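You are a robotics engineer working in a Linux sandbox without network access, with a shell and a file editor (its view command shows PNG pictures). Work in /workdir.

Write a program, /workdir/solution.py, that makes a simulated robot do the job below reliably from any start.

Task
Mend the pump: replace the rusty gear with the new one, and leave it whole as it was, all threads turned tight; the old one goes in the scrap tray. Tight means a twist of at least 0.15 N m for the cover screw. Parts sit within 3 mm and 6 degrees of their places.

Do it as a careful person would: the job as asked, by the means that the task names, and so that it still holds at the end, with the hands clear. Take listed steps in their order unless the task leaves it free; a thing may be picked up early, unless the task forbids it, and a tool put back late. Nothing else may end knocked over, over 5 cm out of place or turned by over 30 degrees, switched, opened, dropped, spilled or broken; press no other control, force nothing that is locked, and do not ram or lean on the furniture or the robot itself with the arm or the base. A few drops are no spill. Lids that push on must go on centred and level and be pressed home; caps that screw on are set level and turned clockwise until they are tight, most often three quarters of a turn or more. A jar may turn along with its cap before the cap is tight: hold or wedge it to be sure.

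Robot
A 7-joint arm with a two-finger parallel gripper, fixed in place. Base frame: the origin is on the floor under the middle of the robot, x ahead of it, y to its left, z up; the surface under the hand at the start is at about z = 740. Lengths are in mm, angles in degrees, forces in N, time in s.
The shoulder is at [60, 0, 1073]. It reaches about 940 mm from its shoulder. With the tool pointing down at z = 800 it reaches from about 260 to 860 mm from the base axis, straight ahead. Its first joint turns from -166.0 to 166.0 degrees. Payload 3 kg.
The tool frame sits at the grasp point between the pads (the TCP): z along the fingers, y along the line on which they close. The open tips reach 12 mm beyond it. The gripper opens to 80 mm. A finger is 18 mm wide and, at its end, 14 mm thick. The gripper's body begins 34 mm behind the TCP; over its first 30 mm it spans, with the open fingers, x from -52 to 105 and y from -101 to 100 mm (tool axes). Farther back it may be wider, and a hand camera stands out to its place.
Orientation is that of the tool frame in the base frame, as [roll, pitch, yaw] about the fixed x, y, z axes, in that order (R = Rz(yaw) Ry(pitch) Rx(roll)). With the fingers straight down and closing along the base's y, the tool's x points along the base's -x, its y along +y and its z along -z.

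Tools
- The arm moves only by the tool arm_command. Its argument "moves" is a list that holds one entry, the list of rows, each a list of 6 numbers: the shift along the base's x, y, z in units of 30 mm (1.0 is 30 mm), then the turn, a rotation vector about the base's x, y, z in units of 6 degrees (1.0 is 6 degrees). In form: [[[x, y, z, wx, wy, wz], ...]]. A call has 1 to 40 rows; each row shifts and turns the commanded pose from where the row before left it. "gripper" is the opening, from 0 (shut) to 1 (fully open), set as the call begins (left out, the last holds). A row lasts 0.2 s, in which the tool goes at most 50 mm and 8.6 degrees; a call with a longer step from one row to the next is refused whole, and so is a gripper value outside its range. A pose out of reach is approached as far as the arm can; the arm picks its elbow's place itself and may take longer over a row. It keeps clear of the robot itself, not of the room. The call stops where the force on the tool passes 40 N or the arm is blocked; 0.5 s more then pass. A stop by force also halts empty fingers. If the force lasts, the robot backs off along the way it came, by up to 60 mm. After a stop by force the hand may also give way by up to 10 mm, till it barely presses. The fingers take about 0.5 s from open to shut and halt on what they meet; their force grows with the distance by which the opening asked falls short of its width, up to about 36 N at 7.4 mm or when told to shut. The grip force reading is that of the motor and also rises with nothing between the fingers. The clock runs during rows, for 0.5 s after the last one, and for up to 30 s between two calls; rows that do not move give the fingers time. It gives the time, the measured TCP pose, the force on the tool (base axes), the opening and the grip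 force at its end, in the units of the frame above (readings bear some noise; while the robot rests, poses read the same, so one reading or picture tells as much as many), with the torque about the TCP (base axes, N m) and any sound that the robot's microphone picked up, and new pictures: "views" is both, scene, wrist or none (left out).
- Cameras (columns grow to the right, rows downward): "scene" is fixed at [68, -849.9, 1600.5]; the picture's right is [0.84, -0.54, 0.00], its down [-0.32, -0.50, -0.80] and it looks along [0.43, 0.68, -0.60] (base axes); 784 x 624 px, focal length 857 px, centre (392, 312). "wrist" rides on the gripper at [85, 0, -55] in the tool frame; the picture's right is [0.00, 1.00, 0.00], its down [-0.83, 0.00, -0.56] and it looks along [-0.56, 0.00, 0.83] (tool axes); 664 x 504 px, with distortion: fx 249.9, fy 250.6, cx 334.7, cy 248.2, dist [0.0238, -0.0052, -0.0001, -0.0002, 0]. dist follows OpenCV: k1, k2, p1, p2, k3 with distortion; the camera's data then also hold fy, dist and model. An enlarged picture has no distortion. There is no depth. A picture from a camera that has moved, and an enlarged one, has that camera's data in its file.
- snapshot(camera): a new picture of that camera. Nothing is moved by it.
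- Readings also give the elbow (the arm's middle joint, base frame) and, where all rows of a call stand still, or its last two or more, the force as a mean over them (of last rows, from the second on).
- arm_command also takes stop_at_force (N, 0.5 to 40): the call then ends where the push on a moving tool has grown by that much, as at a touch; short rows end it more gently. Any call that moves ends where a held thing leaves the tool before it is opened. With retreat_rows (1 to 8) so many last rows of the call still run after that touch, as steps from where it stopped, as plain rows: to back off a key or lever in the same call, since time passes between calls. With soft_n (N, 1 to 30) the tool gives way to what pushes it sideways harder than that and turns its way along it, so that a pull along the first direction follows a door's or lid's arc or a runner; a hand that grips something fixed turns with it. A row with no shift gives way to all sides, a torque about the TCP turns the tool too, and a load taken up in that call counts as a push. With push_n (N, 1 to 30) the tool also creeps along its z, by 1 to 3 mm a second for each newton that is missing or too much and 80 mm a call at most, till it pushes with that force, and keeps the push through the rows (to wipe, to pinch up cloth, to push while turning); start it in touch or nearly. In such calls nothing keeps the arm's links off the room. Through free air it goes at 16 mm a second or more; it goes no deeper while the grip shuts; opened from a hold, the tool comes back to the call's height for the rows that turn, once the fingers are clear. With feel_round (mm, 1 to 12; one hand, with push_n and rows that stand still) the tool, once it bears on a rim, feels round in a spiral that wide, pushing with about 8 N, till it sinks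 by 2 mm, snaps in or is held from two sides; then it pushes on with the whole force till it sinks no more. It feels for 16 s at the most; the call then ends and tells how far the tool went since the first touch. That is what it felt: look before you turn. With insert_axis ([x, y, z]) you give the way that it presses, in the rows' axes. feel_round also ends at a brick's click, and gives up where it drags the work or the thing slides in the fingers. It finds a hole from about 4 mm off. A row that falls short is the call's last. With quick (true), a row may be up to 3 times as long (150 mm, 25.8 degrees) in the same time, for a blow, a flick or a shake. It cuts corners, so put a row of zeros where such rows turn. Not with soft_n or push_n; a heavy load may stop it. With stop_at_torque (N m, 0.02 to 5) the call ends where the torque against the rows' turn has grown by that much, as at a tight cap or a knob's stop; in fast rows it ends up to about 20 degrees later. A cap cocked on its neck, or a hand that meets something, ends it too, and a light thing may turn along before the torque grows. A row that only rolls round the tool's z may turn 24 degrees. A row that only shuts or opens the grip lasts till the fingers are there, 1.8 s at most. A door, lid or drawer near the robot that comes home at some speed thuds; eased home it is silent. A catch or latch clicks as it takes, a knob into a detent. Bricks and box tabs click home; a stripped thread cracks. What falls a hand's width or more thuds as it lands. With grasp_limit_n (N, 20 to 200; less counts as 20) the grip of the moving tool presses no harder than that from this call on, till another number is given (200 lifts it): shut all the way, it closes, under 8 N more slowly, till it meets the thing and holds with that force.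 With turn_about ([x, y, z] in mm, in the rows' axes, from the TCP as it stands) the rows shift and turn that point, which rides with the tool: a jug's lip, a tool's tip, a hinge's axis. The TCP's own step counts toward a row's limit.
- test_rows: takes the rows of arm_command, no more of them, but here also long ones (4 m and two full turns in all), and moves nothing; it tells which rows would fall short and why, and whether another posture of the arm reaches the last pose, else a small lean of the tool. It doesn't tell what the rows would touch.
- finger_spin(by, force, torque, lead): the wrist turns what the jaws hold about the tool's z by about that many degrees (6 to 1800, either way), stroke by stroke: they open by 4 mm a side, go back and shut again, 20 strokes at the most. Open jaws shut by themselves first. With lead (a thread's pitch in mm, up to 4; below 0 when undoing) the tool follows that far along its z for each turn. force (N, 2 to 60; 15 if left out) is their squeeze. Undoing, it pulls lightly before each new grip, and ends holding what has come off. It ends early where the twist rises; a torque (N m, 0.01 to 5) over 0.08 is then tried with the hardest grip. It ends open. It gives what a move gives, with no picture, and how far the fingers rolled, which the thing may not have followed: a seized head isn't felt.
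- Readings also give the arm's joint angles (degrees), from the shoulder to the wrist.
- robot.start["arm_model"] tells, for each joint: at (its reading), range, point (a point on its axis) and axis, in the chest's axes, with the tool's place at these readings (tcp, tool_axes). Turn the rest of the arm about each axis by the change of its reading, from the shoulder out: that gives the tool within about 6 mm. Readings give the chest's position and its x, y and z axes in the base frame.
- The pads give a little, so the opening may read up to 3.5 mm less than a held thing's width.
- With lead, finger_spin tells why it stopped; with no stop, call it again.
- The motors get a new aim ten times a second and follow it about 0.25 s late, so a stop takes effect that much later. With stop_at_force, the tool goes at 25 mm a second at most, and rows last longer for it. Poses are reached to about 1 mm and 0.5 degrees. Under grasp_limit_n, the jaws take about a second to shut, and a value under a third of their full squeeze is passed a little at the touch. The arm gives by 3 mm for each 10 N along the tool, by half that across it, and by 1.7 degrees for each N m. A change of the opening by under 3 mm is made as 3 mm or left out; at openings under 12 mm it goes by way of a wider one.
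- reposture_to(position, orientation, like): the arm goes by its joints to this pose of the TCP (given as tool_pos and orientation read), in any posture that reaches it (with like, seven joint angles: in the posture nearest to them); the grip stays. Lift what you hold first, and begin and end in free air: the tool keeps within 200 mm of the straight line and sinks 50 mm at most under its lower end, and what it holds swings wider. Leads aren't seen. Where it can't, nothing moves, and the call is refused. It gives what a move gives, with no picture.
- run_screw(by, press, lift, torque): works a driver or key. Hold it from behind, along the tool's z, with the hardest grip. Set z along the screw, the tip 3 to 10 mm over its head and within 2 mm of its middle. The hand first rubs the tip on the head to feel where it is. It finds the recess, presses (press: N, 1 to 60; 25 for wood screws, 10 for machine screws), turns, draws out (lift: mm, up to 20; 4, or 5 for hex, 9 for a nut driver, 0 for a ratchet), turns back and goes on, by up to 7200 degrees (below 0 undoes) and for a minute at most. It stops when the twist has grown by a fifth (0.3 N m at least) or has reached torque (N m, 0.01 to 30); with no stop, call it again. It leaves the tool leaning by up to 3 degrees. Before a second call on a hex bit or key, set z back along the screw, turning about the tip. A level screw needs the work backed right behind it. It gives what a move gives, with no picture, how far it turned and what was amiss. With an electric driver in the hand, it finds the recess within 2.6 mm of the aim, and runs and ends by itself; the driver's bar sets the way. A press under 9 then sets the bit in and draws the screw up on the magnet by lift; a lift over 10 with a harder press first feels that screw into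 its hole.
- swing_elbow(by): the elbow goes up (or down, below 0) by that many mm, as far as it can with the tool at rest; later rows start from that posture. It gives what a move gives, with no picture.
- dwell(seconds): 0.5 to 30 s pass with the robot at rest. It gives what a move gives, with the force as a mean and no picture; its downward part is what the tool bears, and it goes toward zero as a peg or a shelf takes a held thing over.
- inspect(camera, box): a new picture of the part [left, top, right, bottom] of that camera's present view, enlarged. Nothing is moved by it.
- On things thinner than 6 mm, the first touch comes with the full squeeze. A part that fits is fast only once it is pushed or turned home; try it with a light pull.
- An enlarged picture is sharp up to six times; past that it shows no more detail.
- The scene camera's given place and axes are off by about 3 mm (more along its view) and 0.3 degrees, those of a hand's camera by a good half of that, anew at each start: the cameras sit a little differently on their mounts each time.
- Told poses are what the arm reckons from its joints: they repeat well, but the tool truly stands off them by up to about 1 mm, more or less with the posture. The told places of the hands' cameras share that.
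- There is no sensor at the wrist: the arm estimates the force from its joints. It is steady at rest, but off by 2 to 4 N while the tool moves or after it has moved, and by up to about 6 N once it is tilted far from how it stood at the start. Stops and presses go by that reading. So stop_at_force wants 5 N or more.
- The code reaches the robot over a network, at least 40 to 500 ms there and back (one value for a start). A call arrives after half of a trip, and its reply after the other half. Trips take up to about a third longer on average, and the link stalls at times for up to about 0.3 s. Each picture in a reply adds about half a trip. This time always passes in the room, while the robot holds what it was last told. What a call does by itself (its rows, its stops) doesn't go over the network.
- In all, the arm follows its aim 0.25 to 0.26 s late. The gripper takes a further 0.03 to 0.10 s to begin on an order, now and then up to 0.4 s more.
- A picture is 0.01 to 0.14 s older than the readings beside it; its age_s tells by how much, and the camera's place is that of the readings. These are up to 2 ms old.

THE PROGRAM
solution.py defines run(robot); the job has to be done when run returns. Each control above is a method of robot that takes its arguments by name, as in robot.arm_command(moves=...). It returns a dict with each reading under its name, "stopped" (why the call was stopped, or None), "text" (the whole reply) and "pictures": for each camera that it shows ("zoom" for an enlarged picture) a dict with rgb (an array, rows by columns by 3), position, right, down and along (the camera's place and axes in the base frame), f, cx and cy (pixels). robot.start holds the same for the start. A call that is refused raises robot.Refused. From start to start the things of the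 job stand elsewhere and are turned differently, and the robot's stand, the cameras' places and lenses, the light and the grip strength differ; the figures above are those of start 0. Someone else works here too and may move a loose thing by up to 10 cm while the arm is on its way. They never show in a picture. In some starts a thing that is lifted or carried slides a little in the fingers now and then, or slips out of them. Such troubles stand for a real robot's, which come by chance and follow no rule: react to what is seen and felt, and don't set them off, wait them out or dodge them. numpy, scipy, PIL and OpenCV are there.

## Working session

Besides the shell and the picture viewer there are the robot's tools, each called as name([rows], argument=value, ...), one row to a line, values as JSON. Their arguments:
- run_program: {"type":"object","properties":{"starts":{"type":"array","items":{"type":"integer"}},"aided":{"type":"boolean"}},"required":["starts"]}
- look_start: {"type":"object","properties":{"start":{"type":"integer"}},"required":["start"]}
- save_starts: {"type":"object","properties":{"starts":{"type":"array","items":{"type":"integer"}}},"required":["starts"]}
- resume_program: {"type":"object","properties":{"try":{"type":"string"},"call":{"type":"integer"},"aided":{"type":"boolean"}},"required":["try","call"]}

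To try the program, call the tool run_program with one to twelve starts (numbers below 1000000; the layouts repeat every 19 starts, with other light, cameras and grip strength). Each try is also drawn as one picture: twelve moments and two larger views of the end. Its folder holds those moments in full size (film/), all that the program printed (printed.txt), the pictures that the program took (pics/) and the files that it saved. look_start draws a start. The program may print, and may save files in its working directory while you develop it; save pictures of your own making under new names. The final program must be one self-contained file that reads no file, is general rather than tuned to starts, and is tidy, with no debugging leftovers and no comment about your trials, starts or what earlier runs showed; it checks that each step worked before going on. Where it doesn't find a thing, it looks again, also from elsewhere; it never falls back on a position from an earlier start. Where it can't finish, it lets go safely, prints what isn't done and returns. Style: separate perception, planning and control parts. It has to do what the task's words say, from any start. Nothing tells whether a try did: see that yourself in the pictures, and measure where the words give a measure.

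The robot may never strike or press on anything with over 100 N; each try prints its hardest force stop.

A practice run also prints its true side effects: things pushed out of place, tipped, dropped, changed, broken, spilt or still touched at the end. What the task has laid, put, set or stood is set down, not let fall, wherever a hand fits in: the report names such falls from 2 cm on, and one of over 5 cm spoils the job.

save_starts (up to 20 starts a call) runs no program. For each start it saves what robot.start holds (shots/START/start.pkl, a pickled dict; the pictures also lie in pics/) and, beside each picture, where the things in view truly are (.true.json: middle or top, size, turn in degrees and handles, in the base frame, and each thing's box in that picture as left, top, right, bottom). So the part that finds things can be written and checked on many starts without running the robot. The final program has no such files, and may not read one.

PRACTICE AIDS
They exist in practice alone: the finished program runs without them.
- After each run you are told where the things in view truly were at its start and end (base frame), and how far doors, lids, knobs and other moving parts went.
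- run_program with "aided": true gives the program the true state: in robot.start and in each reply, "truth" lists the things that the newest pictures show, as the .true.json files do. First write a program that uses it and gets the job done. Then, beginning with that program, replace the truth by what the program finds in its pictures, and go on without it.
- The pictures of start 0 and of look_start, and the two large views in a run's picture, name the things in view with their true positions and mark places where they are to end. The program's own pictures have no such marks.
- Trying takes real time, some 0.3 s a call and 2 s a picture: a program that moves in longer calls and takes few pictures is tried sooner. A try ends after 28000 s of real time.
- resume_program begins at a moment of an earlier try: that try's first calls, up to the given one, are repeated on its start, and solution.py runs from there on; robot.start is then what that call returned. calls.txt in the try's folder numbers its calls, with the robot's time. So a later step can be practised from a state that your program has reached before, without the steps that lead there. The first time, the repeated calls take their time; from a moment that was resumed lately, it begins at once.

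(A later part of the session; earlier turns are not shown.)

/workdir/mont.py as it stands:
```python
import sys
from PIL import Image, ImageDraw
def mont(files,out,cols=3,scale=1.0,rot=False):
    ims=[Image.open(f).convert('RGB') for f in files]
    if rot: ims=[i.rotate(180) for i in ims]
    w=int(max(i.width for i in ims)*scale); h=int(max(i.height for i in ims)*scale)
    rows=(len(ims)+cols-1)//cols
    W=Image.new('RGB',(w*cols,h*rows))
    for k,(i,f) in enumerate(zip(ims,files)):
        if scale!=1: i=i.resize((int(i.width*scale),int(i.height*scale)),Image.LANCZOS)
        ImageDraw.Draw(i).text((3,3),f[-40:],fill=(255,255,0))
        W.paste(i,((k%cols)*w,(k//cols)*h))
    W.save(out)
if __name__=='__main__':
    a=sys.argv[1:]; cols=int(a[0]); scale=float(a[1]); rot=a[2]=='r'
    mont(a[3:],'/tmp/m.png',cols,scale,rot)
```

```bash
cd /workdir; cat > base.py <<'EOF'
import numpy as np, cv2, pickle
from scipy.spatial.transform import Rotation as Rot

DOWN = Rot.from_euler('xyz',[180,0,180],degrees=True)
def wrap(a, period=360.0): return (a + period/2) % period - period/2
def rotz(a): return Rot.from_euler('z', a, degrees=True)
def attitude(yaw, lean=(0,0)):
    return Rot.from_rotvec([lean[0],lean[1],0],degrees=True)*rotz(yaw)*DOWN

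class Arm:
    def __init__(s, robot):
        s.robot=robot; s.yaw=0.0; s.take(robot.start)
    def take(s, r):
        s.last=r
        s.pos=np.array(r['tool_pos'],float)
        s.R=Rot.from_euler('xyz',r['orientation'],degrees=True)
        z=s.R.apply([0,0,1.]); ax=np.cross([0,0,-1.],z); n=np.linalg.norm(ax)
        v=ax/max(n,1e-9)*np.degrees(np.arctan2(n,-z[2])); s.lean=v[:2]
        m=(Rot.from_rotvec(v,degrees=True).inv()*s.R*DOWN.inv()).as_matrix()
        s.yaw+=wrap(np.degrees(np.arctan2(m[1,0],m[0,0]))-s.yaw)
        s.gap=r['finger_gap']; s.force=np.array(r.get('mean force',r['ft_force'])); s.j7=r['joint angles'][6]
        return r
    def send(s, rows, turn=0.0, **kw):
        r=s.robot.arm_command(moves=[[list(map(float,x)) for x in rows]],**kw)
        s.yaw+=turn
        return s.take(r)
    def move(s,pos=None,yaw=None,lean=(0,0),step=40,hold=0,ease=True,**kw):
        pos=s.pos if pos is None else np.array(pos,float); yaw=s.yaw if yaw is None else yaw; lean=np.array(lean,float)
        k=1.5 if ease else 1
        n=max(1,int(np.ceil(k*np.linalg.norm(pos-s.pos)/step)),int(np.ceil(k*np.hypot(yaw-s.yaw,np.linalg.norm(lean-s.lean))/8.3)))
        u=np.linspace(0,1,n+1)
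        if ease: u=u*u*(3-2*u)
        P=s.pos+u[:,None]*(pos-s.pos); Y=s.yaw+u*(yaw-s.yaw)
        R=[attitude(y,s.lean+t*(lean-s.lean)) for y,t in zip(Y,u)]
        rows=[np.r_[(P[i+1]-P[i])/30,(R[i+1]*R[i].inv()).as_rotvec(degrees=True)/6] for i in range(n)]+[np.zeros(6)]*hold
        Y=np.r_[Y,[yaw]*hold]
        for i in range(0,len(rows),40):
            j=min(i+40,len(rows))
            r=s.send(rows[i:j],Y[j]-Y[i],**kw)
            if r['stopped']: break
        return r
    def settle(s,pos,yaw=None,lean=(0,0),tol=0.35,**kw):
        yaw=s.yaw if yaw is None else yaw
        r=s.move(pos,yaw,lean,**kw); e=[]
        for _ in range(3):
            e.append(np.round(s.pos-pos,1).tolist())
            if np.linalg.norm(s.pos-pos)<tol or r['stopped']: break
            r=s.move(pos,yaw,lean)
        print('   settle',e,np.round(s.pos-pos,1))
        return r
    def roll(s,deg,shift=(0,0,0),wait=0,rate=24,**kw):
        n=int(np.ceil(abs(deg)/rate))
        rows=[np.zeros(6)]*wait+[np.r_[np.array(shift)/n/30,0,0,deg/n/6]]*n
        return s.send(rows,deg,**kw)
    def grip(s,gap,**kw): return s.send([np.zeros(6)],gripper=gap/80,**kw)

def show(tag,r):
    t=r['text'].split('\n')
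    extra=[l for l in t if not l.startswith(('time_s','tool_pos','orientation','ft_force','wrist_torque','finger_gap','grasp_force','joint','elbow','chest','stopped'))]
    print(tag,'t',r.get('time_s'),'p',r.get('tool_pos'),'o',r.get('orientation'),'F',r.get('ft_force'),'gap',r.get('finger_gap'),'gf',r.get('grasp_force'),'j7',r['joint angles'][6],(r.get('stopped') or '')[:70],'|',' / '.join(extra))
def truth(r,*names):
    for x in r.get('truth',[]):
        if not names or any(n in x['name'] for n in names): print('    ',x['name'],x.get('centre',x.get('top')),x['yaw'],x.get('tilt'),x.get('foot_top_z'),x['size'])
def get(r,name): return [x for x in r['truth'] if x['name']==name]
def pumpframe(r):
    d=get(r,'drive gear')[0]; th=d['yaw']+90
    C=np.mean([x['centre'] for x in get(r,'cover screw')],0) if len(get(r,'cover screw'))==4 else np.array(get(r,'pump cover')[0]['centre'],float); C[2]=0
    return (lambda x,y,z: C+rotz(th).apply([x,y,z])), th
def zoom(robot,a,pt,half):
    p=robot.start['pictures']['wrist']
    q=a.R.inv().apply(np.array(pt)-a.pos)-[85,0,-55]
    d=-0.5636*q[0]+0.8261*q[2]; u=334.7+249.9*q[1]/d; v=248.2+250.6*(-0.8261*q[0]-0.5636*q[2])/d
    h=max(half*250/d,42); w=h*664/504
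    return robot.inspect(camera='wrist',box=[int(max(0,u-w)),int(max(0,v-h)),int(min(664,u+w)),int(min(504,v+h))])
EOF
cat base.py > solution.py; cat >> solution.py <<'EOF'
def run(robot):
    a=Arm(robot)
    P,th=pumpframe(robot.start)
    def scr(r,c):
        s=min(get(r,'cover screw'),key=lambda x:np.linalg.norm(np.array(x['centre'])[:2]-c[:2])); return (s['centre'],s['yaw'],s['tilt'])
    a.move(P(0,0,900),th,gripper=18/80,views='wrist')
    for sx,sy in [(-19,-39),(19,-39),(19,39),(-19,39)]:
        c=P(sx,sy,824.2)
        a.move(P(sx,sy,860),a.yaw)
        lo=a.yaw+a.j7-105; hi=a.yaw+a.j7+195
        if sy>0:
            mid=th+np.degrees(np.arctan2(15-sy,-sx))
            mid+=180*np.round(((lo+hi)/2-mid)/180)
            lo,hi=mid-55,mid+55
        a.roll(lo-a.yaw); a.settle(P(sx,sy,850)); r=a.settle(c,step=12); show('at',r)
        done=0; span=hi-lo
        while True:
            dz=span/360*1.25
            r=a.roll(span,(0,0,dz),wait=2,gripper=0); done+=span
            print(int(done),r['tool_pos'],r['ft_force'],r['finger_gap'],r['grasp_force'],r['joint angles'][6],scr(r,c),r['stopped'] or '')
            if done>1480:
                z=a.pos[2]
                r=a.send([[0,0,2/30,0,0,0]]*2); show('pull',r); free=a.pos[2]-z>2.5
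                r=a.send([[0,0,-2/30,0,0,0]]*2)
                if free or done>2200: break
            r=a.roll(lo-a.yaw,(0,0,-dz),wait=2,gripper=18/80)
            if r['stopped']: show('back',r)
        a.grip(18); r=a.move(P(sx,sy,860),step=20); print(scr(r,c))
    a.move(P(0,0,870),th+90,gripper=72/80,views='wrist')
    a.settle(P(0,0,845)); a.settle(P(0,0,806),step=12); r=a.grip(0,views='wrist'); show('cover',r); truth(r)
    r=a.move(P(0,0,866),step=10,views='wrist',stop_at_force=20); show('lift',r); truth(r)
EOF
```

```text
(no output)
```

run_program(starts=[0,19,4], aided=true)

```text
start 0: the program ran to its end; ended at 265 s after 136 calls; force stops 0; side effects: pump cover is still touched; picture: runs/008_start0/film.png
truly, at the start (base frame, mm): drive gear middle [608.0, 65.0, 795.0], turned -90.0 degrees; new gear middle [559.0, -94.0, 764.0], turned 97.0 degrees; pump cover middle [608.0, 50.0, 800.0], turned -90.0 degrees; cover screw middle [589.0, 89.0, 801.0], turned -90.0 degrees; cover screw middle [627.0, 89.0, 801.0], turned -90.0 degrees; cover screw middle [589.0, 11.0, 801.0], turned -90.0 degrees; cover screw middle [627.0, 11.0, 801.0], turned -90.0 degrees; pump scrap top [538.0, -220.0, 744.0], turned -90.0 degrees; yellow hex key middle [558.0, 410.0, 805.0], turned -90.0 degrees; die spring middle [803.0, 310.0, 765.0], turned -84.0 degrees
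truly, at the end (base frame, mm): drive gear middle [608.0, 65.0, 795.0], turned -90.0 degrees; new gear middle [559.0, -94.0, 764.0], turned 97.0 degrees; pump cover middle [608.0, 50.0, 805.0], turned -90.0 degrees; cover screw middle [589.0, 89.0, 806.0], turned 15.0 degrees; cover screw middle [627.0, 89.0, 806.0], turned 12.0 degrees; cover screw middle [589.0, 11.0, 806.0], turned -27.0 degrees; cover screw middle [627.0, 11.0, 806.0], turned -47.0 degrees; pump scrap top [538.0, -220.0, 744.0], turned -90.0 degrees; scrap tray middle [538.0, -220.0, 752.0], turned -90.0 degrees; leaflet middle [945.0, -8.0, 873.0], turned -93.0 degrees; yellow hex key middle [558.0, 410.0, 805.0], turned -90.0 degrees
829.2] o [179.9, -0.2, 2.8] F [-0.8, -1.0, -0.5] gap 12.0 gf 35.7 j7 -146.2  | 
([589.0, 89.0, 806.0], 15.0, 0)
   settle [[0.4, -0.2, 0.1], [0.4, -0.1, 0.2], [0.2, -0.2, 0.2]] [ 0.2 -0.2  0.2]
   settle [[-0.7, 0.0, -0.5], [-0.7, -0.2, -0.3], [0.8, -0.3, 0.3]] [-0.3  0.2 -0.3]
cover t 263.0 p [607.8, 50.1, 805.8] o [179.9, -0.2, -90.0] F [0.0, -0.6, 0.9] gap 58.0 gf 36.3 j7 -65.6  | mean force: [0.0, -0.29, 1.08]
     drive gear [608.0, 65.0, 795.0] -90.0 0 [758.0, 832.0] [35.0, 35.0, 74.0]
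     new gear [559.0, -94.0, 764.0] 97.0 0 [740.0, 788.0] [35.0, 35.0, 48.0]
     pump cover [608.0, 50.0, 801.0] -90.0 0 [790.0, 811.0] [100.0, 58.0, 21.0]
     cover screw [589.0, 89.0, 806.0] 15.0 0 [790.0, 823.0] [13.0, 13.0, 33.0]
     cover screw [627.0, 89.0, 806.0] 12.0 0 [790.0, 823.0] [13.0, 13.0, 33.0]
     cover screw [589.0, 11.0, 806.0] -27.0 0 [790.0, 823.0] [13.0, 13.0, 33.0]
     cover screw [627.0, 11.0, 806.0] -47.0 0 [790.0, 823.0] [13.0, 13.0, 33.0]
     pump scrap [538.0, -220.0, 744.0] -90.0 None None [124.0, 94.0]
     scrap tray [538.0, -220.0, 752.0] -90.0 0 [740.0, 765.0] [130.0, 100.0, 25.0]
     die spring [803.0, 310.0, 765.0] -84.0 0 [740.0, 790.0] [32.0, 32.0, 50.0]
     leaflet [945.0, -8.0, 873.0] -93.0 0 [740.0, 1005.0] [420.0, 193.0, 265.0]
     yellow hex key [558.0, 410.0, 805.0] -90.0 0 [746.0, 864.0] [80.0, 18.0, 118.0]
lift t 264.6 p [607.7, 50.3, 810.3] o [-180.0, -0.5, -90.0] F [1.0, -0.6, -2.0] gap 58.0 gf 36.4 j7 -65.6 stopped in row 4: the force on the tool changed by as much as was aske | 
     drive gear [608.0, 65.0, 795.0] -90.0 0 [758.0, 832.0] [35.0, 35.0, 74.0]
     new gear [559.0, -94.0, 764.0] 97.0 0 [740.0, 788.0] [35.0, 35.0, 48.0]
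     pump cover [607.0, 50.0, 805.0] -90.0 1 [794.0, 815.0] [100.0, 58.0, 21.0]
     cover screw [589.0, 89.0, 806.0] 15.0 0 [790.0, 823.0] [13.0, 13.0, 33.0]
     cover screw [627.0, 89.0, 806.0] 12.0 0 [790.0, 823.0] [13.0, 13.0, 33.0]
     cover screw [589.0, 11.0, 806.0] -27.0 0 [790.0, 823.0] [13.0, 13.0, 33.0]
     cover screw [627.0, 11.0, 806.0] -47.0 0 [790.0, 823.0] [13.0, 13.0, 33.0]
     pump scrap [538.0, -220.0, 744.0] -90.0 None None [124.0, 94.0]
     scrap tray [538.0, -220.0, 752.0] -90.0 0 [740.0, 765.0] [130.0, 100.0, 25.0]
     die spring [803.0, 310.0, 765.0] -84.0 0 [740.0, 790.0] [32.0, 32.0, 50.0]
     leaflet [945.0, -8.0, 873.0] -93.0 0 [740.0, 1005.0] [420.0, 193.0, 265.0]
     yellow hex key [558.0, 410.0, 805.0] -90.0 0 [746.0, 864.0] [80.0, 18.0, 118.0]

start 19: the program ran to its end; ended at 261 s after 134 calls; force stops 0; side effects: pump cover is still touched; picture: runs/008_start19/film.png
truly, at the start (base frame, mm): drive gear middle [608.0, 65.0, 795.0], turned -90.0 degrees; new gear middle [559.0, -94.0, 764.0], turned 97.0 degrees; pump cover middle [608.0, 50.0, 800.0], turned -90.0 degrees; cover screw middle [589.0, 89.0, 801.0], turned -90.0 degrees; cover screw middle [627.0, 89.0, 801.0], turned -90.0 degrees; cover screw middle [589.0, 11.0, 801.0], turned -90.0 degrees; cover screw middle [627.0, 11.0, 801.0], turned -90.0 degrees; pump scrap top [538.0, -220.0, 744.0], turned -90.0 degrees; scrap tray middle [538.0, -220.0, 752.0], turned -90.0 degrees
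truly, at the end (base frame, mm): drive gear middle [608.0, 66.0, 795.0], turned -90.0 degrees; new gear middle [559.0, -94.0, 764.0], turned 97.0 degrees; pump cover middle [608.0, 51.0, 859.0], turned -90.0 degrees; cover screw middle [589.0, 90.0, 860.0], turned 7.0 degrees; cover screw middle [627.0, 89.0, 860.0], turned 0.0 degrees; cover screw middle [590.0, 12.0, 860.0], turned -23.0 degrees; cover screw middle [628.0, 11.0, 860.0], turned -48.0 degrees; rusty gear middle [608.0, 35.0, 782.0], turned -75.0 degrees; pump scrap top [538.0, -220.0, 744.0], turned -90.0 degrees; scrap tray middle [538.0, -220.0, 752.0], turned -90.0 degrees; leaflet middle [945.0, -8.0, 873.0], turned -93.0 degrees; die spring middle [803.0, 310.0, 765.0], turned -84.0 degrees; yellow hex key middle [558.0, 410.0, 805.0], turned -90.0 degrees
9.2, 828.4] o [179.6, -0.1, 3.1] F [-0.9, 0.1, 1.8] gap 12.3 gf 29.2 j7 -142.1  | 
([589.0, 89.0, 806.0], 7.0, 0)
   settle [[0.5, 0.3, 0.2], [-0.2, -0.6, 0.1], [0.2, -0.1, -0.2]] [ 0.2 -0.1 -0.2]
   settle [[0.2, 0.2, -0.3], [0.0, 0.4, -0.2], [0.1, 0.3, -0.3]] [-0.9 -0.6  0.8]
cover t 257.9 p [607.5, 49.3, 806.9] o [180.0, 0.4, -90.0] F [0.2, 0.9, 0.4] gap 58.0 gf 28.7 j7 -62.7  | mean force: [0.28, 1.4, 0.61]
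     drive gear [608.0, 65.0, 795.0] -90.0 0 [758.0, 832.0] [35.0, 35.0, 74.0]
     new gear [559.0, -94.0, 764.0] 97.0 0 [740.0, 788.0] [35.0, 35.0, 48.0]
     pump cover [608.0, 50.0, 800.0] -90.0 0 [790.0, 811.0] [100.0, 58.0, 21.0]
     cover screw [589.0, 89.0, 806.0] 7.0 0 [790.0, 823.0] [13.0, 13.0, 33.0]
     cover screw [627.0, 89.0, 806.0] 0.0 0 [790.0, 823.0] [13.0, 13.0, 33.0]
     cover screw [589.0, 11.0, 806.0] -23.0 0 [790.0, 823.0] [13.0, 13.0, 33.0]
     cover screw [627.0, 11.0, 806.0] -48.0 0 [790.0, 823.0] [13.0, 13.0, 33.0]
     pump scrap [538.0, -220.0, 744.0] -90.0 None None [124.0, 94.0]
     scrap tray [538.0, -220.0, 752.0] -90.0 0 [740.0, 765.0] [130.0, 100.0, 25.0]
     die spring [803.0, 310.0, 765.0] -84.0 0 [740.0, 790.0] [32.0, 32.0, 50.0]
     leaflet [945.0, -8.0, 873.0] -93.0 0 [740.0, 1005.0] [420.0, 193.0, 265.0]
     yellow hex key [558.0, 410.0, 805.0] -90.0 0 [746.0, 864.0] [80.0, 18.0, 118.0]
lift t 261.2 p [607.7, 50.2, 865.7] o [-179.9, 0.4, -89.9] F [0.3, 1.9, -0.9] gap 58.0 gf 29.3 j7 -67.7  | 
     drive gear [608.0, 66.0, 795.0] -90.0 0 [758.0, 832.0] [35.0, 35.0, 74.0]
     new gear [559.0, -94.0, 764.0] 97.0 0 [740.0, 788.0] [35.0, 35.0, 48.0]
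     pump cover [608.0, 51.0, 859.0] -90.0 0 [849.0, 870.0] [100.0, 58.0, 21.0]
     cover screw [589.0, 90.0, 860.0] 7.0 0 [844.0, 877.0] [13.0, 13.0, 33.0]
     cover screw [627.0, 89.0, 860.0] 0.0 0 [844.0, 877.0] [13.0, 13.0, 33.0]
     cover screw [590.0, 12.0, 860.0] -23.0 0 [844.0, 877.0] [13.0, 13.0, 33.0]
     cover screw [627.0, 11.0, 860.0] -48.0 0 [844.0, 877.0] [13.0, 13.0, 33.0]
     rusty gear [608.0, 35.0, 782.0] -75.0 0 [758.0, 806.0] [35.0, 35.0, 48.0]
     pump scrap [538.0, -220.0, 744.0] -90.0 None None [124.0, 94.0]
     scrap tray [538.0, -220.0, 752.0] -90.0 0 [740.0, 765.0] [130.0, 100.0, 25.0]
     leaflet [945.0, -8.0, 873.0] -93.0 0 [740.0, 1005.0] [420.0, 193.0, 265.0]
     die spring [803.0, 310.0, 765.0] -84.0 0 [740.0, 790.0] [32.0, 32.0, 50.0]
     yellow hex key [558.0, 410.0, 805.0] -90.0 0 [746.0, 864.0] [80.0, 18.0, 118.0]

start 4: the program ran to its end; ended at 268 s after 135 calls; force stops 0; side effects: pump cover is still touched; picture: runs/008_start4/film.png
truly, at the start (base frame, mm): drive gear middle [419.0, 653.0, 795.0], turned -45.0 degrees; new gear middle [394.0, 568.0, 764.0], turned -4.0 degrees; pump cover middle [430.0, 642.0, 800.0], turned -45.0 degrees; cover screw middle [389.0, 656.0, 801.0], turned -45.0 degrees; cover screw middle [416.0, 683.0, 801.0], turned -45.0 degrees; cover screw middle [444.0, 601.0, 801.0], turned -45.0 degrees; cover screw middle [471.0, 628.0, 801.0], turned -45.0 degrees; pump scrap top [550.0, 491.0, 744.0], turned 150.0 degrees; scrap tray middle [550.0, 491.0, 752.0], turned 150.0 degrees
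truly, at the end (base frame, mm): drive gear middle [419.0, 653.0, 795.0], turned -45.0 degrees; new gear middle [394.0, 568.0, 764.0], turned -4.0 degrees; pump cover middle [431.0, 643.0, 859.0], turned -45.0 degrees; cover screw middle [390.0, 658.0, 860.0], turned 80.0 degrees; cover screw middle [417.0, 684.0, 860.0], turned 68.0 degrees; cover screw middle [445.0, 603.0, 860.0], turned -11.0 degrees; cover screw middle [472.0, 629.0, 860.0], turned -13.0 degrees; rusty gear middle [440.0, 631.0, 782.0], turned -30.0 degrees; pump scrap top [550.0, 491.0, 744.0], turned 150.0 degrees; scrap tray middle [550.0, 491.0, 752.0], turned 150.0 degrees; leaflet middle [687.0, 784.0, 873.0], turned -31.0 degrees; yellow hex key middle [140.0, 861.0, 805.0], turned -45.0 degrees
0.3, 48.0] F [0.1, -0.6, 0.1] gap 11.8 gf 26.4 j7 -146.3  | 
([389.0, 656.0, 806.0], 80.0, 0)
   settle [[0.2, 0.3, 0.2], [0.5, 0.1, 0.1], [-0.8, -0.5, -0.4]] [-0.1  0.7  0.4]
   settle [[0.4, -1.0, -0.5], [0.3, 0.3, -0.2], [0.1, 0.5, -0.2]] [ 0.  -0.6  0.8]
cover t 264.8 p [429.6, 641.3, 807.0] o [-179.8, 0.1, -44.9] F [-0.1, 0.4, 0.6] gap 58.0 gf 25.0 j7 -63.5  | mean force: [-0.67, 1.0, 0.47]
     drive gear [419.0, 653.0, 795.0] -45.0 0 [758.0, 832.0] [35.0, 35.0, 74.0]
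     new gear [394.0, 568.0, 764.0] -4.0 0 [740.0, 788.0] [35.0, 35.0, 48.0]
     pump cover [430.0, 642.0, 800.0] -45.0 0 [790.0, 811.0] [100.0, 58.0, 21.0]
     cover screw [389.0, 656.0, 806.0] 80.0 0 [790.0, 823.0] [13.0, 13.0, 33.0]
     cover screw [416.0, 683.0, 806.0] 68.0 0 [790.0, 823.0] [13.0, 13.0, 33.0]
     cover screw [444.0, 601.0, 806.0] -11.0 0 [790.0, 823.0] [13.0, 13.0, 33.0]
     cover screw [471.0, 628.0, 806.0] -13.0 0 [790.0, 823.0] [13.0, 13.0, 33.0]
     pump scrap [550.0, 491.0, 744.0] 150.0 None None [124.0, 94.0]
     scrap tray [550.0, 491.0, 752.0] 150.0 0 [740.0, 765.0] [130.0, 100.0, 25.0]
     leaflet [687.0, 784.0, 873.0] -31.0 0 [740.0, 1005.0] [420.0, 193.0, 265.0]
     die spring [384.0, 964.0, 765.0] -39.0 0 [740.0, 790.0] [32.0, 32.0, 50.0]
     yellow hex key [140.0, 861.0, 805.0] -45.0 0 [746.0, 864.0] [80.0, 18.0, 118.0]
lift t 268.1 p [430.6, 642.4, 865.6] o [-179.9, 0.1, -44.9] F [1.2, 0.3, -3.8] gap 58.0 gf 26.2 j7 -64.2  | 
     drive gear [419.0, 653.0, 795.0] -45.0 0 [758.0, 832.0] [35.0, 35.0, 74.0]
     new gear [394.0, 568.0, 764.0] -4.0 0 [740.0, 788.0] [35.0, 35.0, 48.0]
     pump cover [431.0, 643.0, 859.0] -45.0 0 [849.0, 869.0] [100.0, 58.0, 21.0]
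     cover screw [390.0, 657.0, 860.0] 80.0 0 [844.0, 877.0] [13.0, 13.0, 33.0]
     cover screw [417.0, 684.0, 860.0] 68.0 0 [844.0, 877.0] [13.0, 13.0, 33.0]
     cover screw [445.0, 603.0, 860.0] -11.0 0 [844.0, 877.0] [13.0, 13.0, 33.0]
     cover screw [472.0, 629.0, 860.0] -13.0 0 [844.0, 877.0] [13.0, 13.0, 33.0]
     rusty gear [440.0, 631.0, 782.0] -30.0 0 [758.0, 806.0] [35.0, 35.0, 48.0]
     pump scrap [550.0, 491.0, 744.0] 150.0 None None [124.0, 94.0]
     scrap tray [550.0, 491.0, 752.0] 150.0 0 [740.0, 765.0] [130.0, 100.0, 25.0]
     leaflet [687.0, 784.0, 873.0] -31.0 0 [740.0, 1005.0] [420.0, 193.0, 265.0]
     die spring [384.0, 964.0, 765.0] -39.0 0 [740.0, 790.0] [32.0, 32.0, 50.0]
     yellow hex key [140.0, 861.0, 805.0] -45.0 0 [746.0, 864.0] [80.0, 18.0, 118.0]
```

```bash
cd /workdir; cat runs/008_start19/printed.txt
```

```text
   settle [[-0.2, 0.1, -0.5], [0.1, 0.1, -0.1]] [ 0.1  0.1 -0.1]
   settle [[-0.1, 0.2, 0.0]] [-0.1  0.2  0. ]
at t 8.0 p [588.9, 11.2, 824.2] o [179.7, 0.0, 76.6] F [1.3, 2.0, 1.3] gap 17.9 gf 0.0 j7 97.6  | 
300 [588.8, 11.3, 825.6] [0.6, 0.3, -1.6] 11.8 29.6 -169.5 ([589.0, 11.0, 802.0], -149.0, 0) 
600 [589.1, 11.1, 825.2] [0.2, 0.2, 0.3] 12.0 29.0 -170.4 ([589.0, 11.0, 804.0], 153.0, 0) 
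900 [589.1, 11.2, 825.4] [-0.5, 0.9, 0.1] 11.8 28.8 -169.9 ([589.0, 11.0, 805.0], 94.0, 0) 
1200 [589.5, 11.3, 825.7] [2.1, -0.6, 2.2] 11.8 29.2 -170.7 ([589.0, 11.0, 806.0], 36.0, 0) 
1500 [589.3, 11.2, 825.9] [-0.9, 2.8, 0.6] 11.8 28.6 -169.7 ([589.0, 11.0, 807.0], -24.0, 0) 
pull t 44.5 p [589.4, 11.4, 829.4] o [180.0, 0.0, 16.8] F [1.1, 1.0, 0.7] gap 11.8 gf 28.6 j7 -170.0  | 
([589.0, 11.0, 806.0], -23.0, 0)
   settle [[-0.2, 0.5, 0.1], [0.1, -0.9, 0.1], [-0.4, 0.3, -0.1]] [ 0.1  0.  -0.2]
   settle [[0.3, -0.2, 0.1], [0.3, -0.2, 0.2], [-0.6, 0.5, -0.9]] [ 0.3 -0.5  0.5]
at t 58.8 p [627.3, 10.5, 824.7] o [179.8, 0.0, 98.8] F [-0.7, 0.4, 0.4] gap 17.9 gf 0.1 j7 80.7  | 
300 [626.5, 10.9, 825.5] [-0.4, -0.3, -0.1] 11.5 28.8 -187.1 ([627.0, 11.0, 802.0], -167.0, 0) 
600 [626.7, 11.1, 826.2] [-2.5, -0.3, 1.5] 11.5 28.8 -186.3 ([627.0, 11.0, 803.0], 132.0, 0) 
900 [627.0, 11.2, 826.1] [-1.4, 1.8, 2.0] 11.5 29.2 -186.8 ([627.0, 11.0, 805.0], 71.0, 0) 
1200 [626.9, 11.1, 826.2] [-0.4, 1.1, 0.8] 11.8 29.7 -186.6 ([627.0, 11.0, 806.0], 12.0, 0) 
1500 [627.5, 10.8, 826.3] [-1.1, 0.9, -1.3] 11.8 29.3 -186.8 ([627.0, 11.0, 807.0], -48.0, 0) 
pull t 94.1 p [627.2, 11.1, 829.8] o [-179.9, -0.2, 38.7] F [-1.2, 1.1, -0.4] gap 11.8 gf 29.0 j7 -186.8  | 
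([627.0, 11.0, 806.0], -48.0, 0)
   settle [[-0.1, 0.3, -0.2], [0.5, -0.2, 0.9], [0.1, 0.2, -0.6]] [0.1 0.2 0.5]
   settle [[-0.5, 0.0, 0.0], [0.4, -1.0, 0.2], [-0.1, 0.8, -0.1]] [-0.5 -0.6 -0.1]
at t 108.2 p [626.5, 88.4, 824.1] o [179.9, 0.1, 176.3] F [-0.6, -1.1, 0.1] gap 17.6 gf 0.0 j7 20.8  | 
110 [627.1, 89.2, 824.7] [-1.0, -0.4, 0.7] 11.5 29.1 -75.9 ([627.0, 89.0, 802.0], 12.0, 0) 
220 [626.9, 89.3, 823.8] [0.7, 1.9, 0.5] 11.8 29.2 -75.5 ([627.0, 89.0, 802.0], 123.0, 0) 
330 [627.2, 89.2, 824.4] [0.8, 0.3, 0.8] 12.3 28.7 -76.4 ([627.0, 89.0, 803.0], -126.0, 0) 
440 [627.1, 89.1, 824.0] [1.1, 1.8, 2.0] 12.3 29.0 -75.6 ([627.0, 89.0, 803.0], -17.0, 0) 
550 [627.2, 89.0, 824.2] [0.5, 0.4, 1.4] 11.8 28.8 -76.3 ([627.0, 89.0, 803.0], 90.0, 0) 
660 [627.3, 88.7, 824.1] [0.1, 0.9, 1.6] 11.8 29.0 -76.1 ([627.0, 89.0, 804.0], -160.0, 0) 
770 [627.2, 89.1, 823.8] [-0.9, 2.1, -0.6] 11.8 28.7 -75.6 ([627.0, 89.0, 804.0], -50.0, 0) 
880 [627.1, 88.8, 824.5] [0.2, 1.5, 1.1] 12.0 29.3 -76.3 ([627.0, 89.0, 804.0], 61.0, 0) 
990 [627.1, 89.4, 824.2] [-3.2, 2.5, 0.4] 12.3 29.7 -75.9 ([627.0, 89.0, 805.0], 172.0, 0) 
1100 [627.0, 89.3, 824.3] [-1.9, 1.1, 1.8] 12.3 28.6 -75.8 ([627.0, 89.0, 805.0], -79.0, 0) 
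1210 [626.8, 89.5, 823.7] [-0.5, 1.4, 2.2] 11.8 29.3 -76.3 ([627.0, 89.0, 806.0], 30.0, 0) 
1320 [627.0, 89.1, 824.2] [-0.6, 0.1, 0.6] 11.8 28.7 -76.2 ([627.0, 89.0, 806.0], 140.0, 0) 
1430 [627.2, 89.3, 824.6] [0.8, -1.0, 1.3] 11.8 29.0 -75.4 ([627.0, 89.0, 806.0], -110.0, 0) 
1540 [626.8, 89.1, 824.1] [0.9, 1.6, 1.4] 12.0 29.1 -76.3 ([627.0, 89.0, 807.0], 1.0, 0) 
pull t 170.2 p [626.9, 89.4, 827.8] o [-179.6, 0.2, -73.5] F [1.0, 1.1, 1.7] gap 12.0 gf 28.7 j7 -76.4  | 
([627.0, 89.0, 806.0], 0.0, 0)
   settle [[-0.5, -0.1, -0.4], [0.4, 0.6, 0.0], [-0.1, -0.3, 0.2]] [-0.1 -0.2  0.1]
   settle [[0.5, 0.2, -0.2], [0.4, 0.0, -0.1], [-0.5, -0.6, 0.4]] [-0.3  1.1  0.1]
at t 182.3 p [588.7, 90.1, 824.3] o [-180.0, 0.0, -106.9] F [1.1, 1.2, 2.0] gap 18.2 gf 0.1 j7 -44.8  | 
110 [588.6, 89.5, 824.8] [-1.1, 2.2, 1.9] 11.8 28.9 -142.1 ([589.0, 89.0, 802.0], 21.0, 0) 
220 [588.3, 89.2, 824.6] [-1.4, 0.8, -0.6] 12.3 29.1 -142.7 ([589.0, 89.0, 802.0], 132.0, 0) 
330 [589.0, 89.3, 824.0] [1.2, 1.3, 2.2] 12.3 28.8 -142.5 ([589.0, 89.0, 803.0], -118.0, 0) 
440 [588.8, 89.3, 824.3] [0.6, 0.8, 3.8] 11.8 29.2 -142.5 ([589.0, 89.0, 803.0], -13.0, 0) 
550 [588.9, 89.3, 824.0] [0.4, 2.1, 1.6] 11.8 28.8 -142.4 ([589.0, 89.0, 803.0], 97.0, 0) 
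660 [588.5, 89.3, 824.5] [-0.8, -0.1, 0.0] 11.8 28.9 -142.0 ([589.0, 89.0, 804.0], -153.0, 0) 
770 [588.9, 89.3, 824.3] [1.0, 0.7, 0.8] 12.0 28.6 -142.2 ([589.0, 89.0, 804.0], -42.0, 0) 
880 [588.4, 89.3, 824.3] [-1.1, 0.1, 0.2] 12.3 28.9 -142.1 ([589.0, 89.0, 804.0], 70.0, 0) 
990 [588.8, 89.2, 824.2] [0.1, 0.5, 0.7] 12.3 29.4 -142.1 ([589.0, 89.0, 805.0], 179.0, 0) 
1100 [589.1, 89.2, 824.4] [-2.2, 0.2, -0.1] 11.8 29.0 -142.0 ([589.0, 89.0, 805.0], -74.0, 0) 
1210 [588.7, 89.2, 824.3] [0.5, 0.6, 1.3] 11.8 28.9 -142.0 ([589.0, 89.0, 806.0], 36.0, 0) 
1320 [588.6, 89.4, 824.2] [0.3, 0.3, 0.6] 11.8 29.1 -141.8 ([589.0, 89.0, 806.0], 146.0, 0) 
1430 [588.5, 89.3, 824.2] [-2.1, 1.6, 2.3] 11.8 29.3 -142.2 ([589.0, 89.0, 806.0], -103.0, 0) 
1540 [588.8, 89.5, 824.0] [0.5, 1.0, -0.2] 12.3 29.4 -141.8 ([589.0, 89.0, 807.0], 7.0, 0) 
pull t 243.3 p [588.7, 89.2, 828.4] o [179.6, -0.1, 3.1] F [-0.9, 0.1, 1.8] gap 12.3 gf 29.2 j7 -142.1  | 
([589.0, 89.0, 806.0], 7.0, 0)
   settle [[0.5, 0.3, 0.2], [-0.2, -0.6, 0.1], [0.2, -0.1, -0.2]] [ 0.2 -0.1 -0.2]
   settle [[0.2, 0.2, -0.3], [0.0, 0.4, -0.2], [0.1, 0.3, -0.3]] [-0.9 -0.6  0.8]
cover t 257.9 p [607.5, 49.3, 806.9] o [180.0, 0.4, -90.0] F [0.2, 0.9, 0.4] gap 58.0 gf 28.7 j7 -62.7  | mean force: [0.28, 1.4, 0.61]
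     drive gear [608.0, 65.0, 795.0] -90.0 0 [758.0, 832.0] [35.0, 35.0, 74.0]
     new gear [559.0, -94.0, 764.0] 97.0 0 [740.0, 788.0] [35.0, 35.0, 48.0]
     pump cover [608.0, 50.0, 800.0] -90.0 0 [790.0, 811.0] [100.0, 58.0, 21.0]
     cover screw [589.0, 89.0, 806.0] 7.0 0 [790.0, 823.0] [13.0, 13.0, 33.0]
     cover screw [627.0, 89.0, 806.0] 0.0 0 [790.0, 823.0] [13.0, 13.0, 33.0]
     cover screw [589.0, 11.0, 806.0] -23.0 0 [790.0, 823.0] [13.0, 13.0, 33.0]
     cover screw [627.0, 11.0, 806.0] -48.0 0 [790.0, 823.0] [13.0, 13.0, 33.0]
     pump scrap [538.0, -220.0, 744.0] -90.0 None None [124.0, 94.0]
     scrap tray [538.0, -220.0, 752.0] -90.0 0 [740.0, 765.0] [130.0, 100.0, 25.0]
     die spring [803.0, 310.0, 765.0] -84.0 0 [740.0, 790.0] [32.0, 32.0, 50.0]
     leaflet [945.0, -8.0, 873.0] -93.0 0 [740.0, 1005.0] [420.0, 193.0, 265.0]
     yellow hex key [558.0, 410.0, 805.0] -90.0 0 [746.0, 864.0] [80.0, 18.0, 118.0]
lift t 261.2 p [607.7, 50.2, 865.7] o [-179.9, 0.4, -89.9] F [0.3, 1.9, -0.9] gap 58.0 gf 29.3 j7 -67.7  | 
     drive gear [608.0, 66.0, 795.0] -90.0 0 [758.0, 832.0] [35.0, 35.0, 74.0]
     new gear [559.0, -94.0, 764.0] 97.0 0 [740.0, 788.0] [35.0, 35.0, 48.0]
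     pump cover [608.0, 51.0, 859.0] -90.0 0 [849.0, 870.0] [100.0, 58.0, 21.0]
     cover screw [589.0, 90.0, 860.0] 7.0 0 [844.0, 877.0] [13.0, 13.0, 33.0]
     cover screw [627.0, 89.0, 860.0] 0.0 0 [844.0, 877.0] [13.0, 13.0, 33.0]
     cover screw [590.0, 12.0, 860.0] -23.0 0 [844.0, 877.0] [13.0, 13.0, 33.0]
     cover screw [627.0, 11.0, 860.0] -48.0 0 [844.0, 877.0] [13.0, 13.0, 33.0]
     rusty gear [608.0, 35.0, 782.0] -75.0 0 [758.0, 806.0] [35.0, 35.0, 48.0]
     pump scrap [538.0, -220.0, 744.0] -90.0 None None [124.0, 94.0]
     scrap tray [538.0, -220.0, 752.0] -90.0 0 [740.0, 765.0] [130.0, 100.0, 25.0]
     leaflet [945.0, -8.0, 873.0] -93.0 0 [740.0, 1005.0] [420.0, 193.0, 265.0]
     die spring [803.0, 310.0, 765.0] -84.0 0 [740.0, 790.0] [32.0, 32.0, 50.0]
     yellow hex key [558.0, 410.0, 805.0] -90.0 0 [746.0, 864.0] [80.0, 18.0, 118.0]
```

```bash
cd /workdir; grep -v settle runs/008_start0/printed.txt | grep -B2 -A1 pull; echo; grep -v settle runs/008_start4/printed.txt | grep -A2 '^at'; tail -5 runs/008_start19/calls.txt; tail -5 runs/008_start0/calls.txt;  tail -5 runs/008_start4/calls.txt; python3 mont.py 3 1 r $(ls runs/008_start19/pics/*wrist.png | tail -3) $(ls runs/008_start4/pics/*wrist.png | tail -3)
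```

```text
1200 [588.3, 10.9, 825.3] [-1.5, -0.5, 0.6] 11.8 36.1 -172.5 ([589.0, 11.0, 806.0], 33.0, 0) 
1500 [588.6, 10.9, 825.3] [-0.7, -0.9, -0.1] 11.7 35.9 -171.6 ([589.0, 11.0, 807.0], -27.0, 0) 
pull t 48.3 p [588.7, 10.5, 829.4] o [-179.8, -0.3, 13.1] F [-1.0, -0.5, -1.4] gap 11.7 gf 36.0 j7 -171.8  | 
([589.0, 11.0, 806.0], -27.0, 0)
--
1200 [626.8, 10.9, 825.1] [-1.1, -1.2, 0.7] 11.7 36.1 -185.7 ([627.0, 11.0, 806.0], 12.0, 0) 
1500 [626.8, 11.4, 825.7] [-0.1, -0.2, -0.8] 11.5 36.1 -186.4 ([627.0, 12.0, 808.0], -47.0, 0) 
pull t 98.1 p [627.0, 11.1, 829.5] o [-179.9, 0.1, 34.0] F [0.0, -0.1, -1.6] gap 11.5 gf 35.6 j7 -186.5  | 
([627.0, 11.0, 806.0], -47.0, 0)
--
1430 [627.2, 89.4, 824.3] [-3.3, 0.3, 0.2] 11.5 35.7 -80.2 ([627.0, 89.0, 806.0], -98.0, 0) 
1540 [627.4, 89.5, 824.6] [-3.6, 0.0, 0.4] 11.4 36.1 -79.5 ([627.0, 89.0, 806.0], 13.0, 0) 
pull t 174.6 p [627.2, 89.6, 828.2] o [-180.0, -0.3, -73.9] F [-1.0, -0.6, -0.9] gap 11.4 gf 35.9 j7 -79.5  | 
([627.0, 89.0, 806.0], 12.0, 0)
--
1430 [588.7, 89.0, 824.9] [-2.6, -1.8, 1.1] 11.7 36.4 -146.1 ([589.0, 89.0, 806.0], -96.0, 0) 
1540 [588.5, 89.3, 824.8] [-0.5, -0.1, 0.8] 12.0 36.0 -146.0 ([589.0, 90.0, 807.0], 15.0, 0) 
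pull t 247.1 p [588.8, 89.5, 829.2] o [179.9, -0.2, 2.8] F [-0.8, -1.0, -0.5] gap 12.0 gf 35.7 j7 -146.2  | 
([589.0, 89.0, 806.0], 15.0, 0)

at t 13.2 p [444.3, 601.2, 824.7] o [-180.0, 0.1, 133.8] F [-0.3, -0.1, -0.2] gap 18.1 gf 0.1 j7 96.9  | 
300 [443.9, 600.4, 825.6] [0.1, -0.4, 1.3] 10.6 26.4 -176.2 ([444.0, 601.0, 802.0], -136.0, 0) 
600 [443.7, 599.2, 826.5] [-1.5, -6.4, 1.4] 10.6 26.5 -176.4 ([444.0, 601.0, 803.0], 164.0, 0) 
--
at t 64.2 p [471.6, 627.3, 824.6] o [179.5, 0.0, 149.0] F [0.4, 1.0, 2.1] gap 17.9 gf 0.0 j7 86.3  | 
300 [470.8, 626.1, 825.4] [-3.3, -5.3, 1.0] 10.6 25.8 -192.9 ([471.0, 628.0, 802.0], -121.0, 0) 
600 [470.8, 625.5, 826.2] [-3.7, -8.1, 5.4] 10.6 26.0 -193.8 ([471.0, 628.0, 803.0], 179.0, 0) 
--
at t 113.0 p [416.0, 682.9, 824.1] o [179.8, -0.2, -139.1] F [-0.5, -0.3, 1.0] gap 18.1 gf 0.1 j7 25.1  | 
110 [414.9, 682.8, 824.6] [-1.4, -1.7, 0.9] 10.6 26.8 -77.8 ([416.0, 683.0, 802.0], 61.0, 0) 
220 [414.7, 682.5, 825.0] [-3.0, -0.2, 1.3] 10.6 26.2 -77.6 ([416.0, 683.0, 802.0], -179.0, 0) 
--
at t 184.7 p [389.0, 656.4, 824.4] o [-179.6, -0.2, -61.9] F [0.3, 0.8, 0.2] gap 17.9 gf 0.0 j7 -43.4  | 
110 [389.0, 655.7, 824.8] [-0.6, -3.2, 2.5] 10.6 25.9 -146.4 ([389.0, 656.0, 802.0], 77.0, 0) 
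220 [388.9, 655.7, 825.2] [-1.1, -3.0, 1.8] 10.6 25.9 -146.3 ([389.0, 656.0, 802.0], -162.0, 0) 
130 255.3 s arm_command
131 256.1 s arm_command
132 256.9 s arm_command
133 257.9 s arm_command
134 261.2 s arm_command
132 259.8 s arm_command
133 260.6 s arm_command
134 261.4 s arm_command
135 263.0 s arm_command
136 264.6 s arm_command
131 261.7 s arm_command
132 262.5 s arm_command
133 263.3 s arm_command
134 264.8 s arm_command
135 268.1 s arm_command
```

View /tmp/m.png

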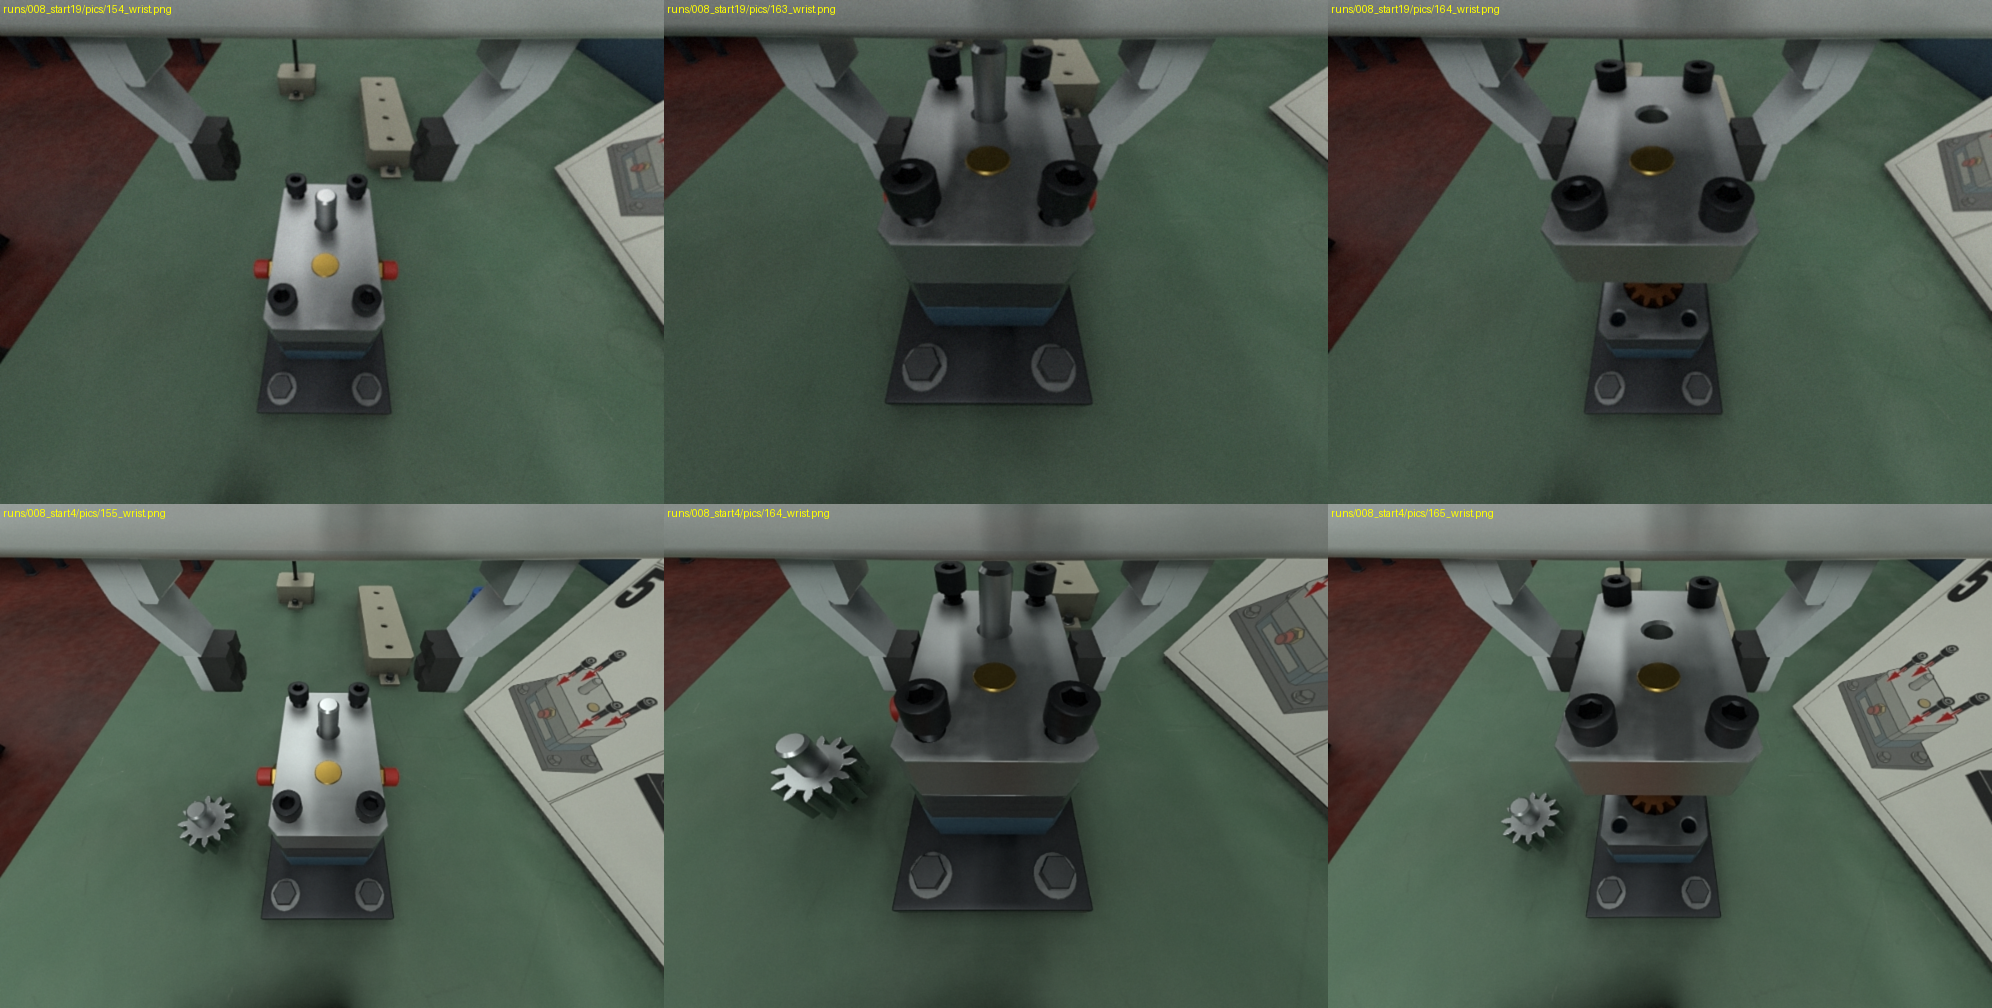

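```bash
cd /workdir; cat base.py > solution.py; cat >> solution.py <<'EOF'
def run(robot):
    a=Arm(robot)
    P,th=pumpframe(robot.start)
    def scr(r,c=P(-19,-39,801)):
        s=min(get(r,'cover screw'),key=lambda x:np.linalg.norm(np.array(x['centre'])-c)); return s['yaw']-(th-90)
    if np.linalg.norm(np.array(robot.start['tool_pos'])-[484.6, 207.2, 998.2])<3:
        r=a.move(P(-50,360,920),th+90,gripper=0.5,views='wrist')
        r=a.move(P(-50,360,855)); a.grip(0)
        r=a.move(P(-50,360,960),step=20)
        r=a.move(P(-19,-39,960),views='wrist')
        r=a.move(P(-19,-39,932))
        r=a.take(robot.run_screw(by=-60,press=10,lift=0)); show('run',r)
        for rep in range(3):
            out=[]
            for k in range(60):
                r=a.roll(-(5 if scr(r)>32 else 1.5)); out.append((scr(r),r['wrist_torque'][2]))
                if scr(r)<-28: break
            print('KEY',out)
            r=a.roll(75,rate=8)
    else:
        a.move(P(0,0,900),th+120,gripper=18/80,views='wrist')
        for (sx,sy) in [(-19,-39),(19,-39)]:
            c=P(sx,sy,801)
            a.move(P(sx,sy,850),th+120)
            for z,rate in [(824.5,24),(824.5,6),(823.3,24),(823.3,6)]:
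                a.move(P(sx,sy,z),th+120,step=8); 
                r=a.roll(45,wait=3,gripper=0,rate=8); u=scr(r,c); o=[]
                for k in range(3):
                    r=a.roll(-72,rate=rate); o.append((scr(r,c),r['finger_gap']))
                print(z,rate,'gf',r['grasp_force'],'undo',u,o)
                a.roll(171,wait=2,gripper=18/80)
            a.move(P(sx,sy,850))
EOF
```

```text
(no output)
```

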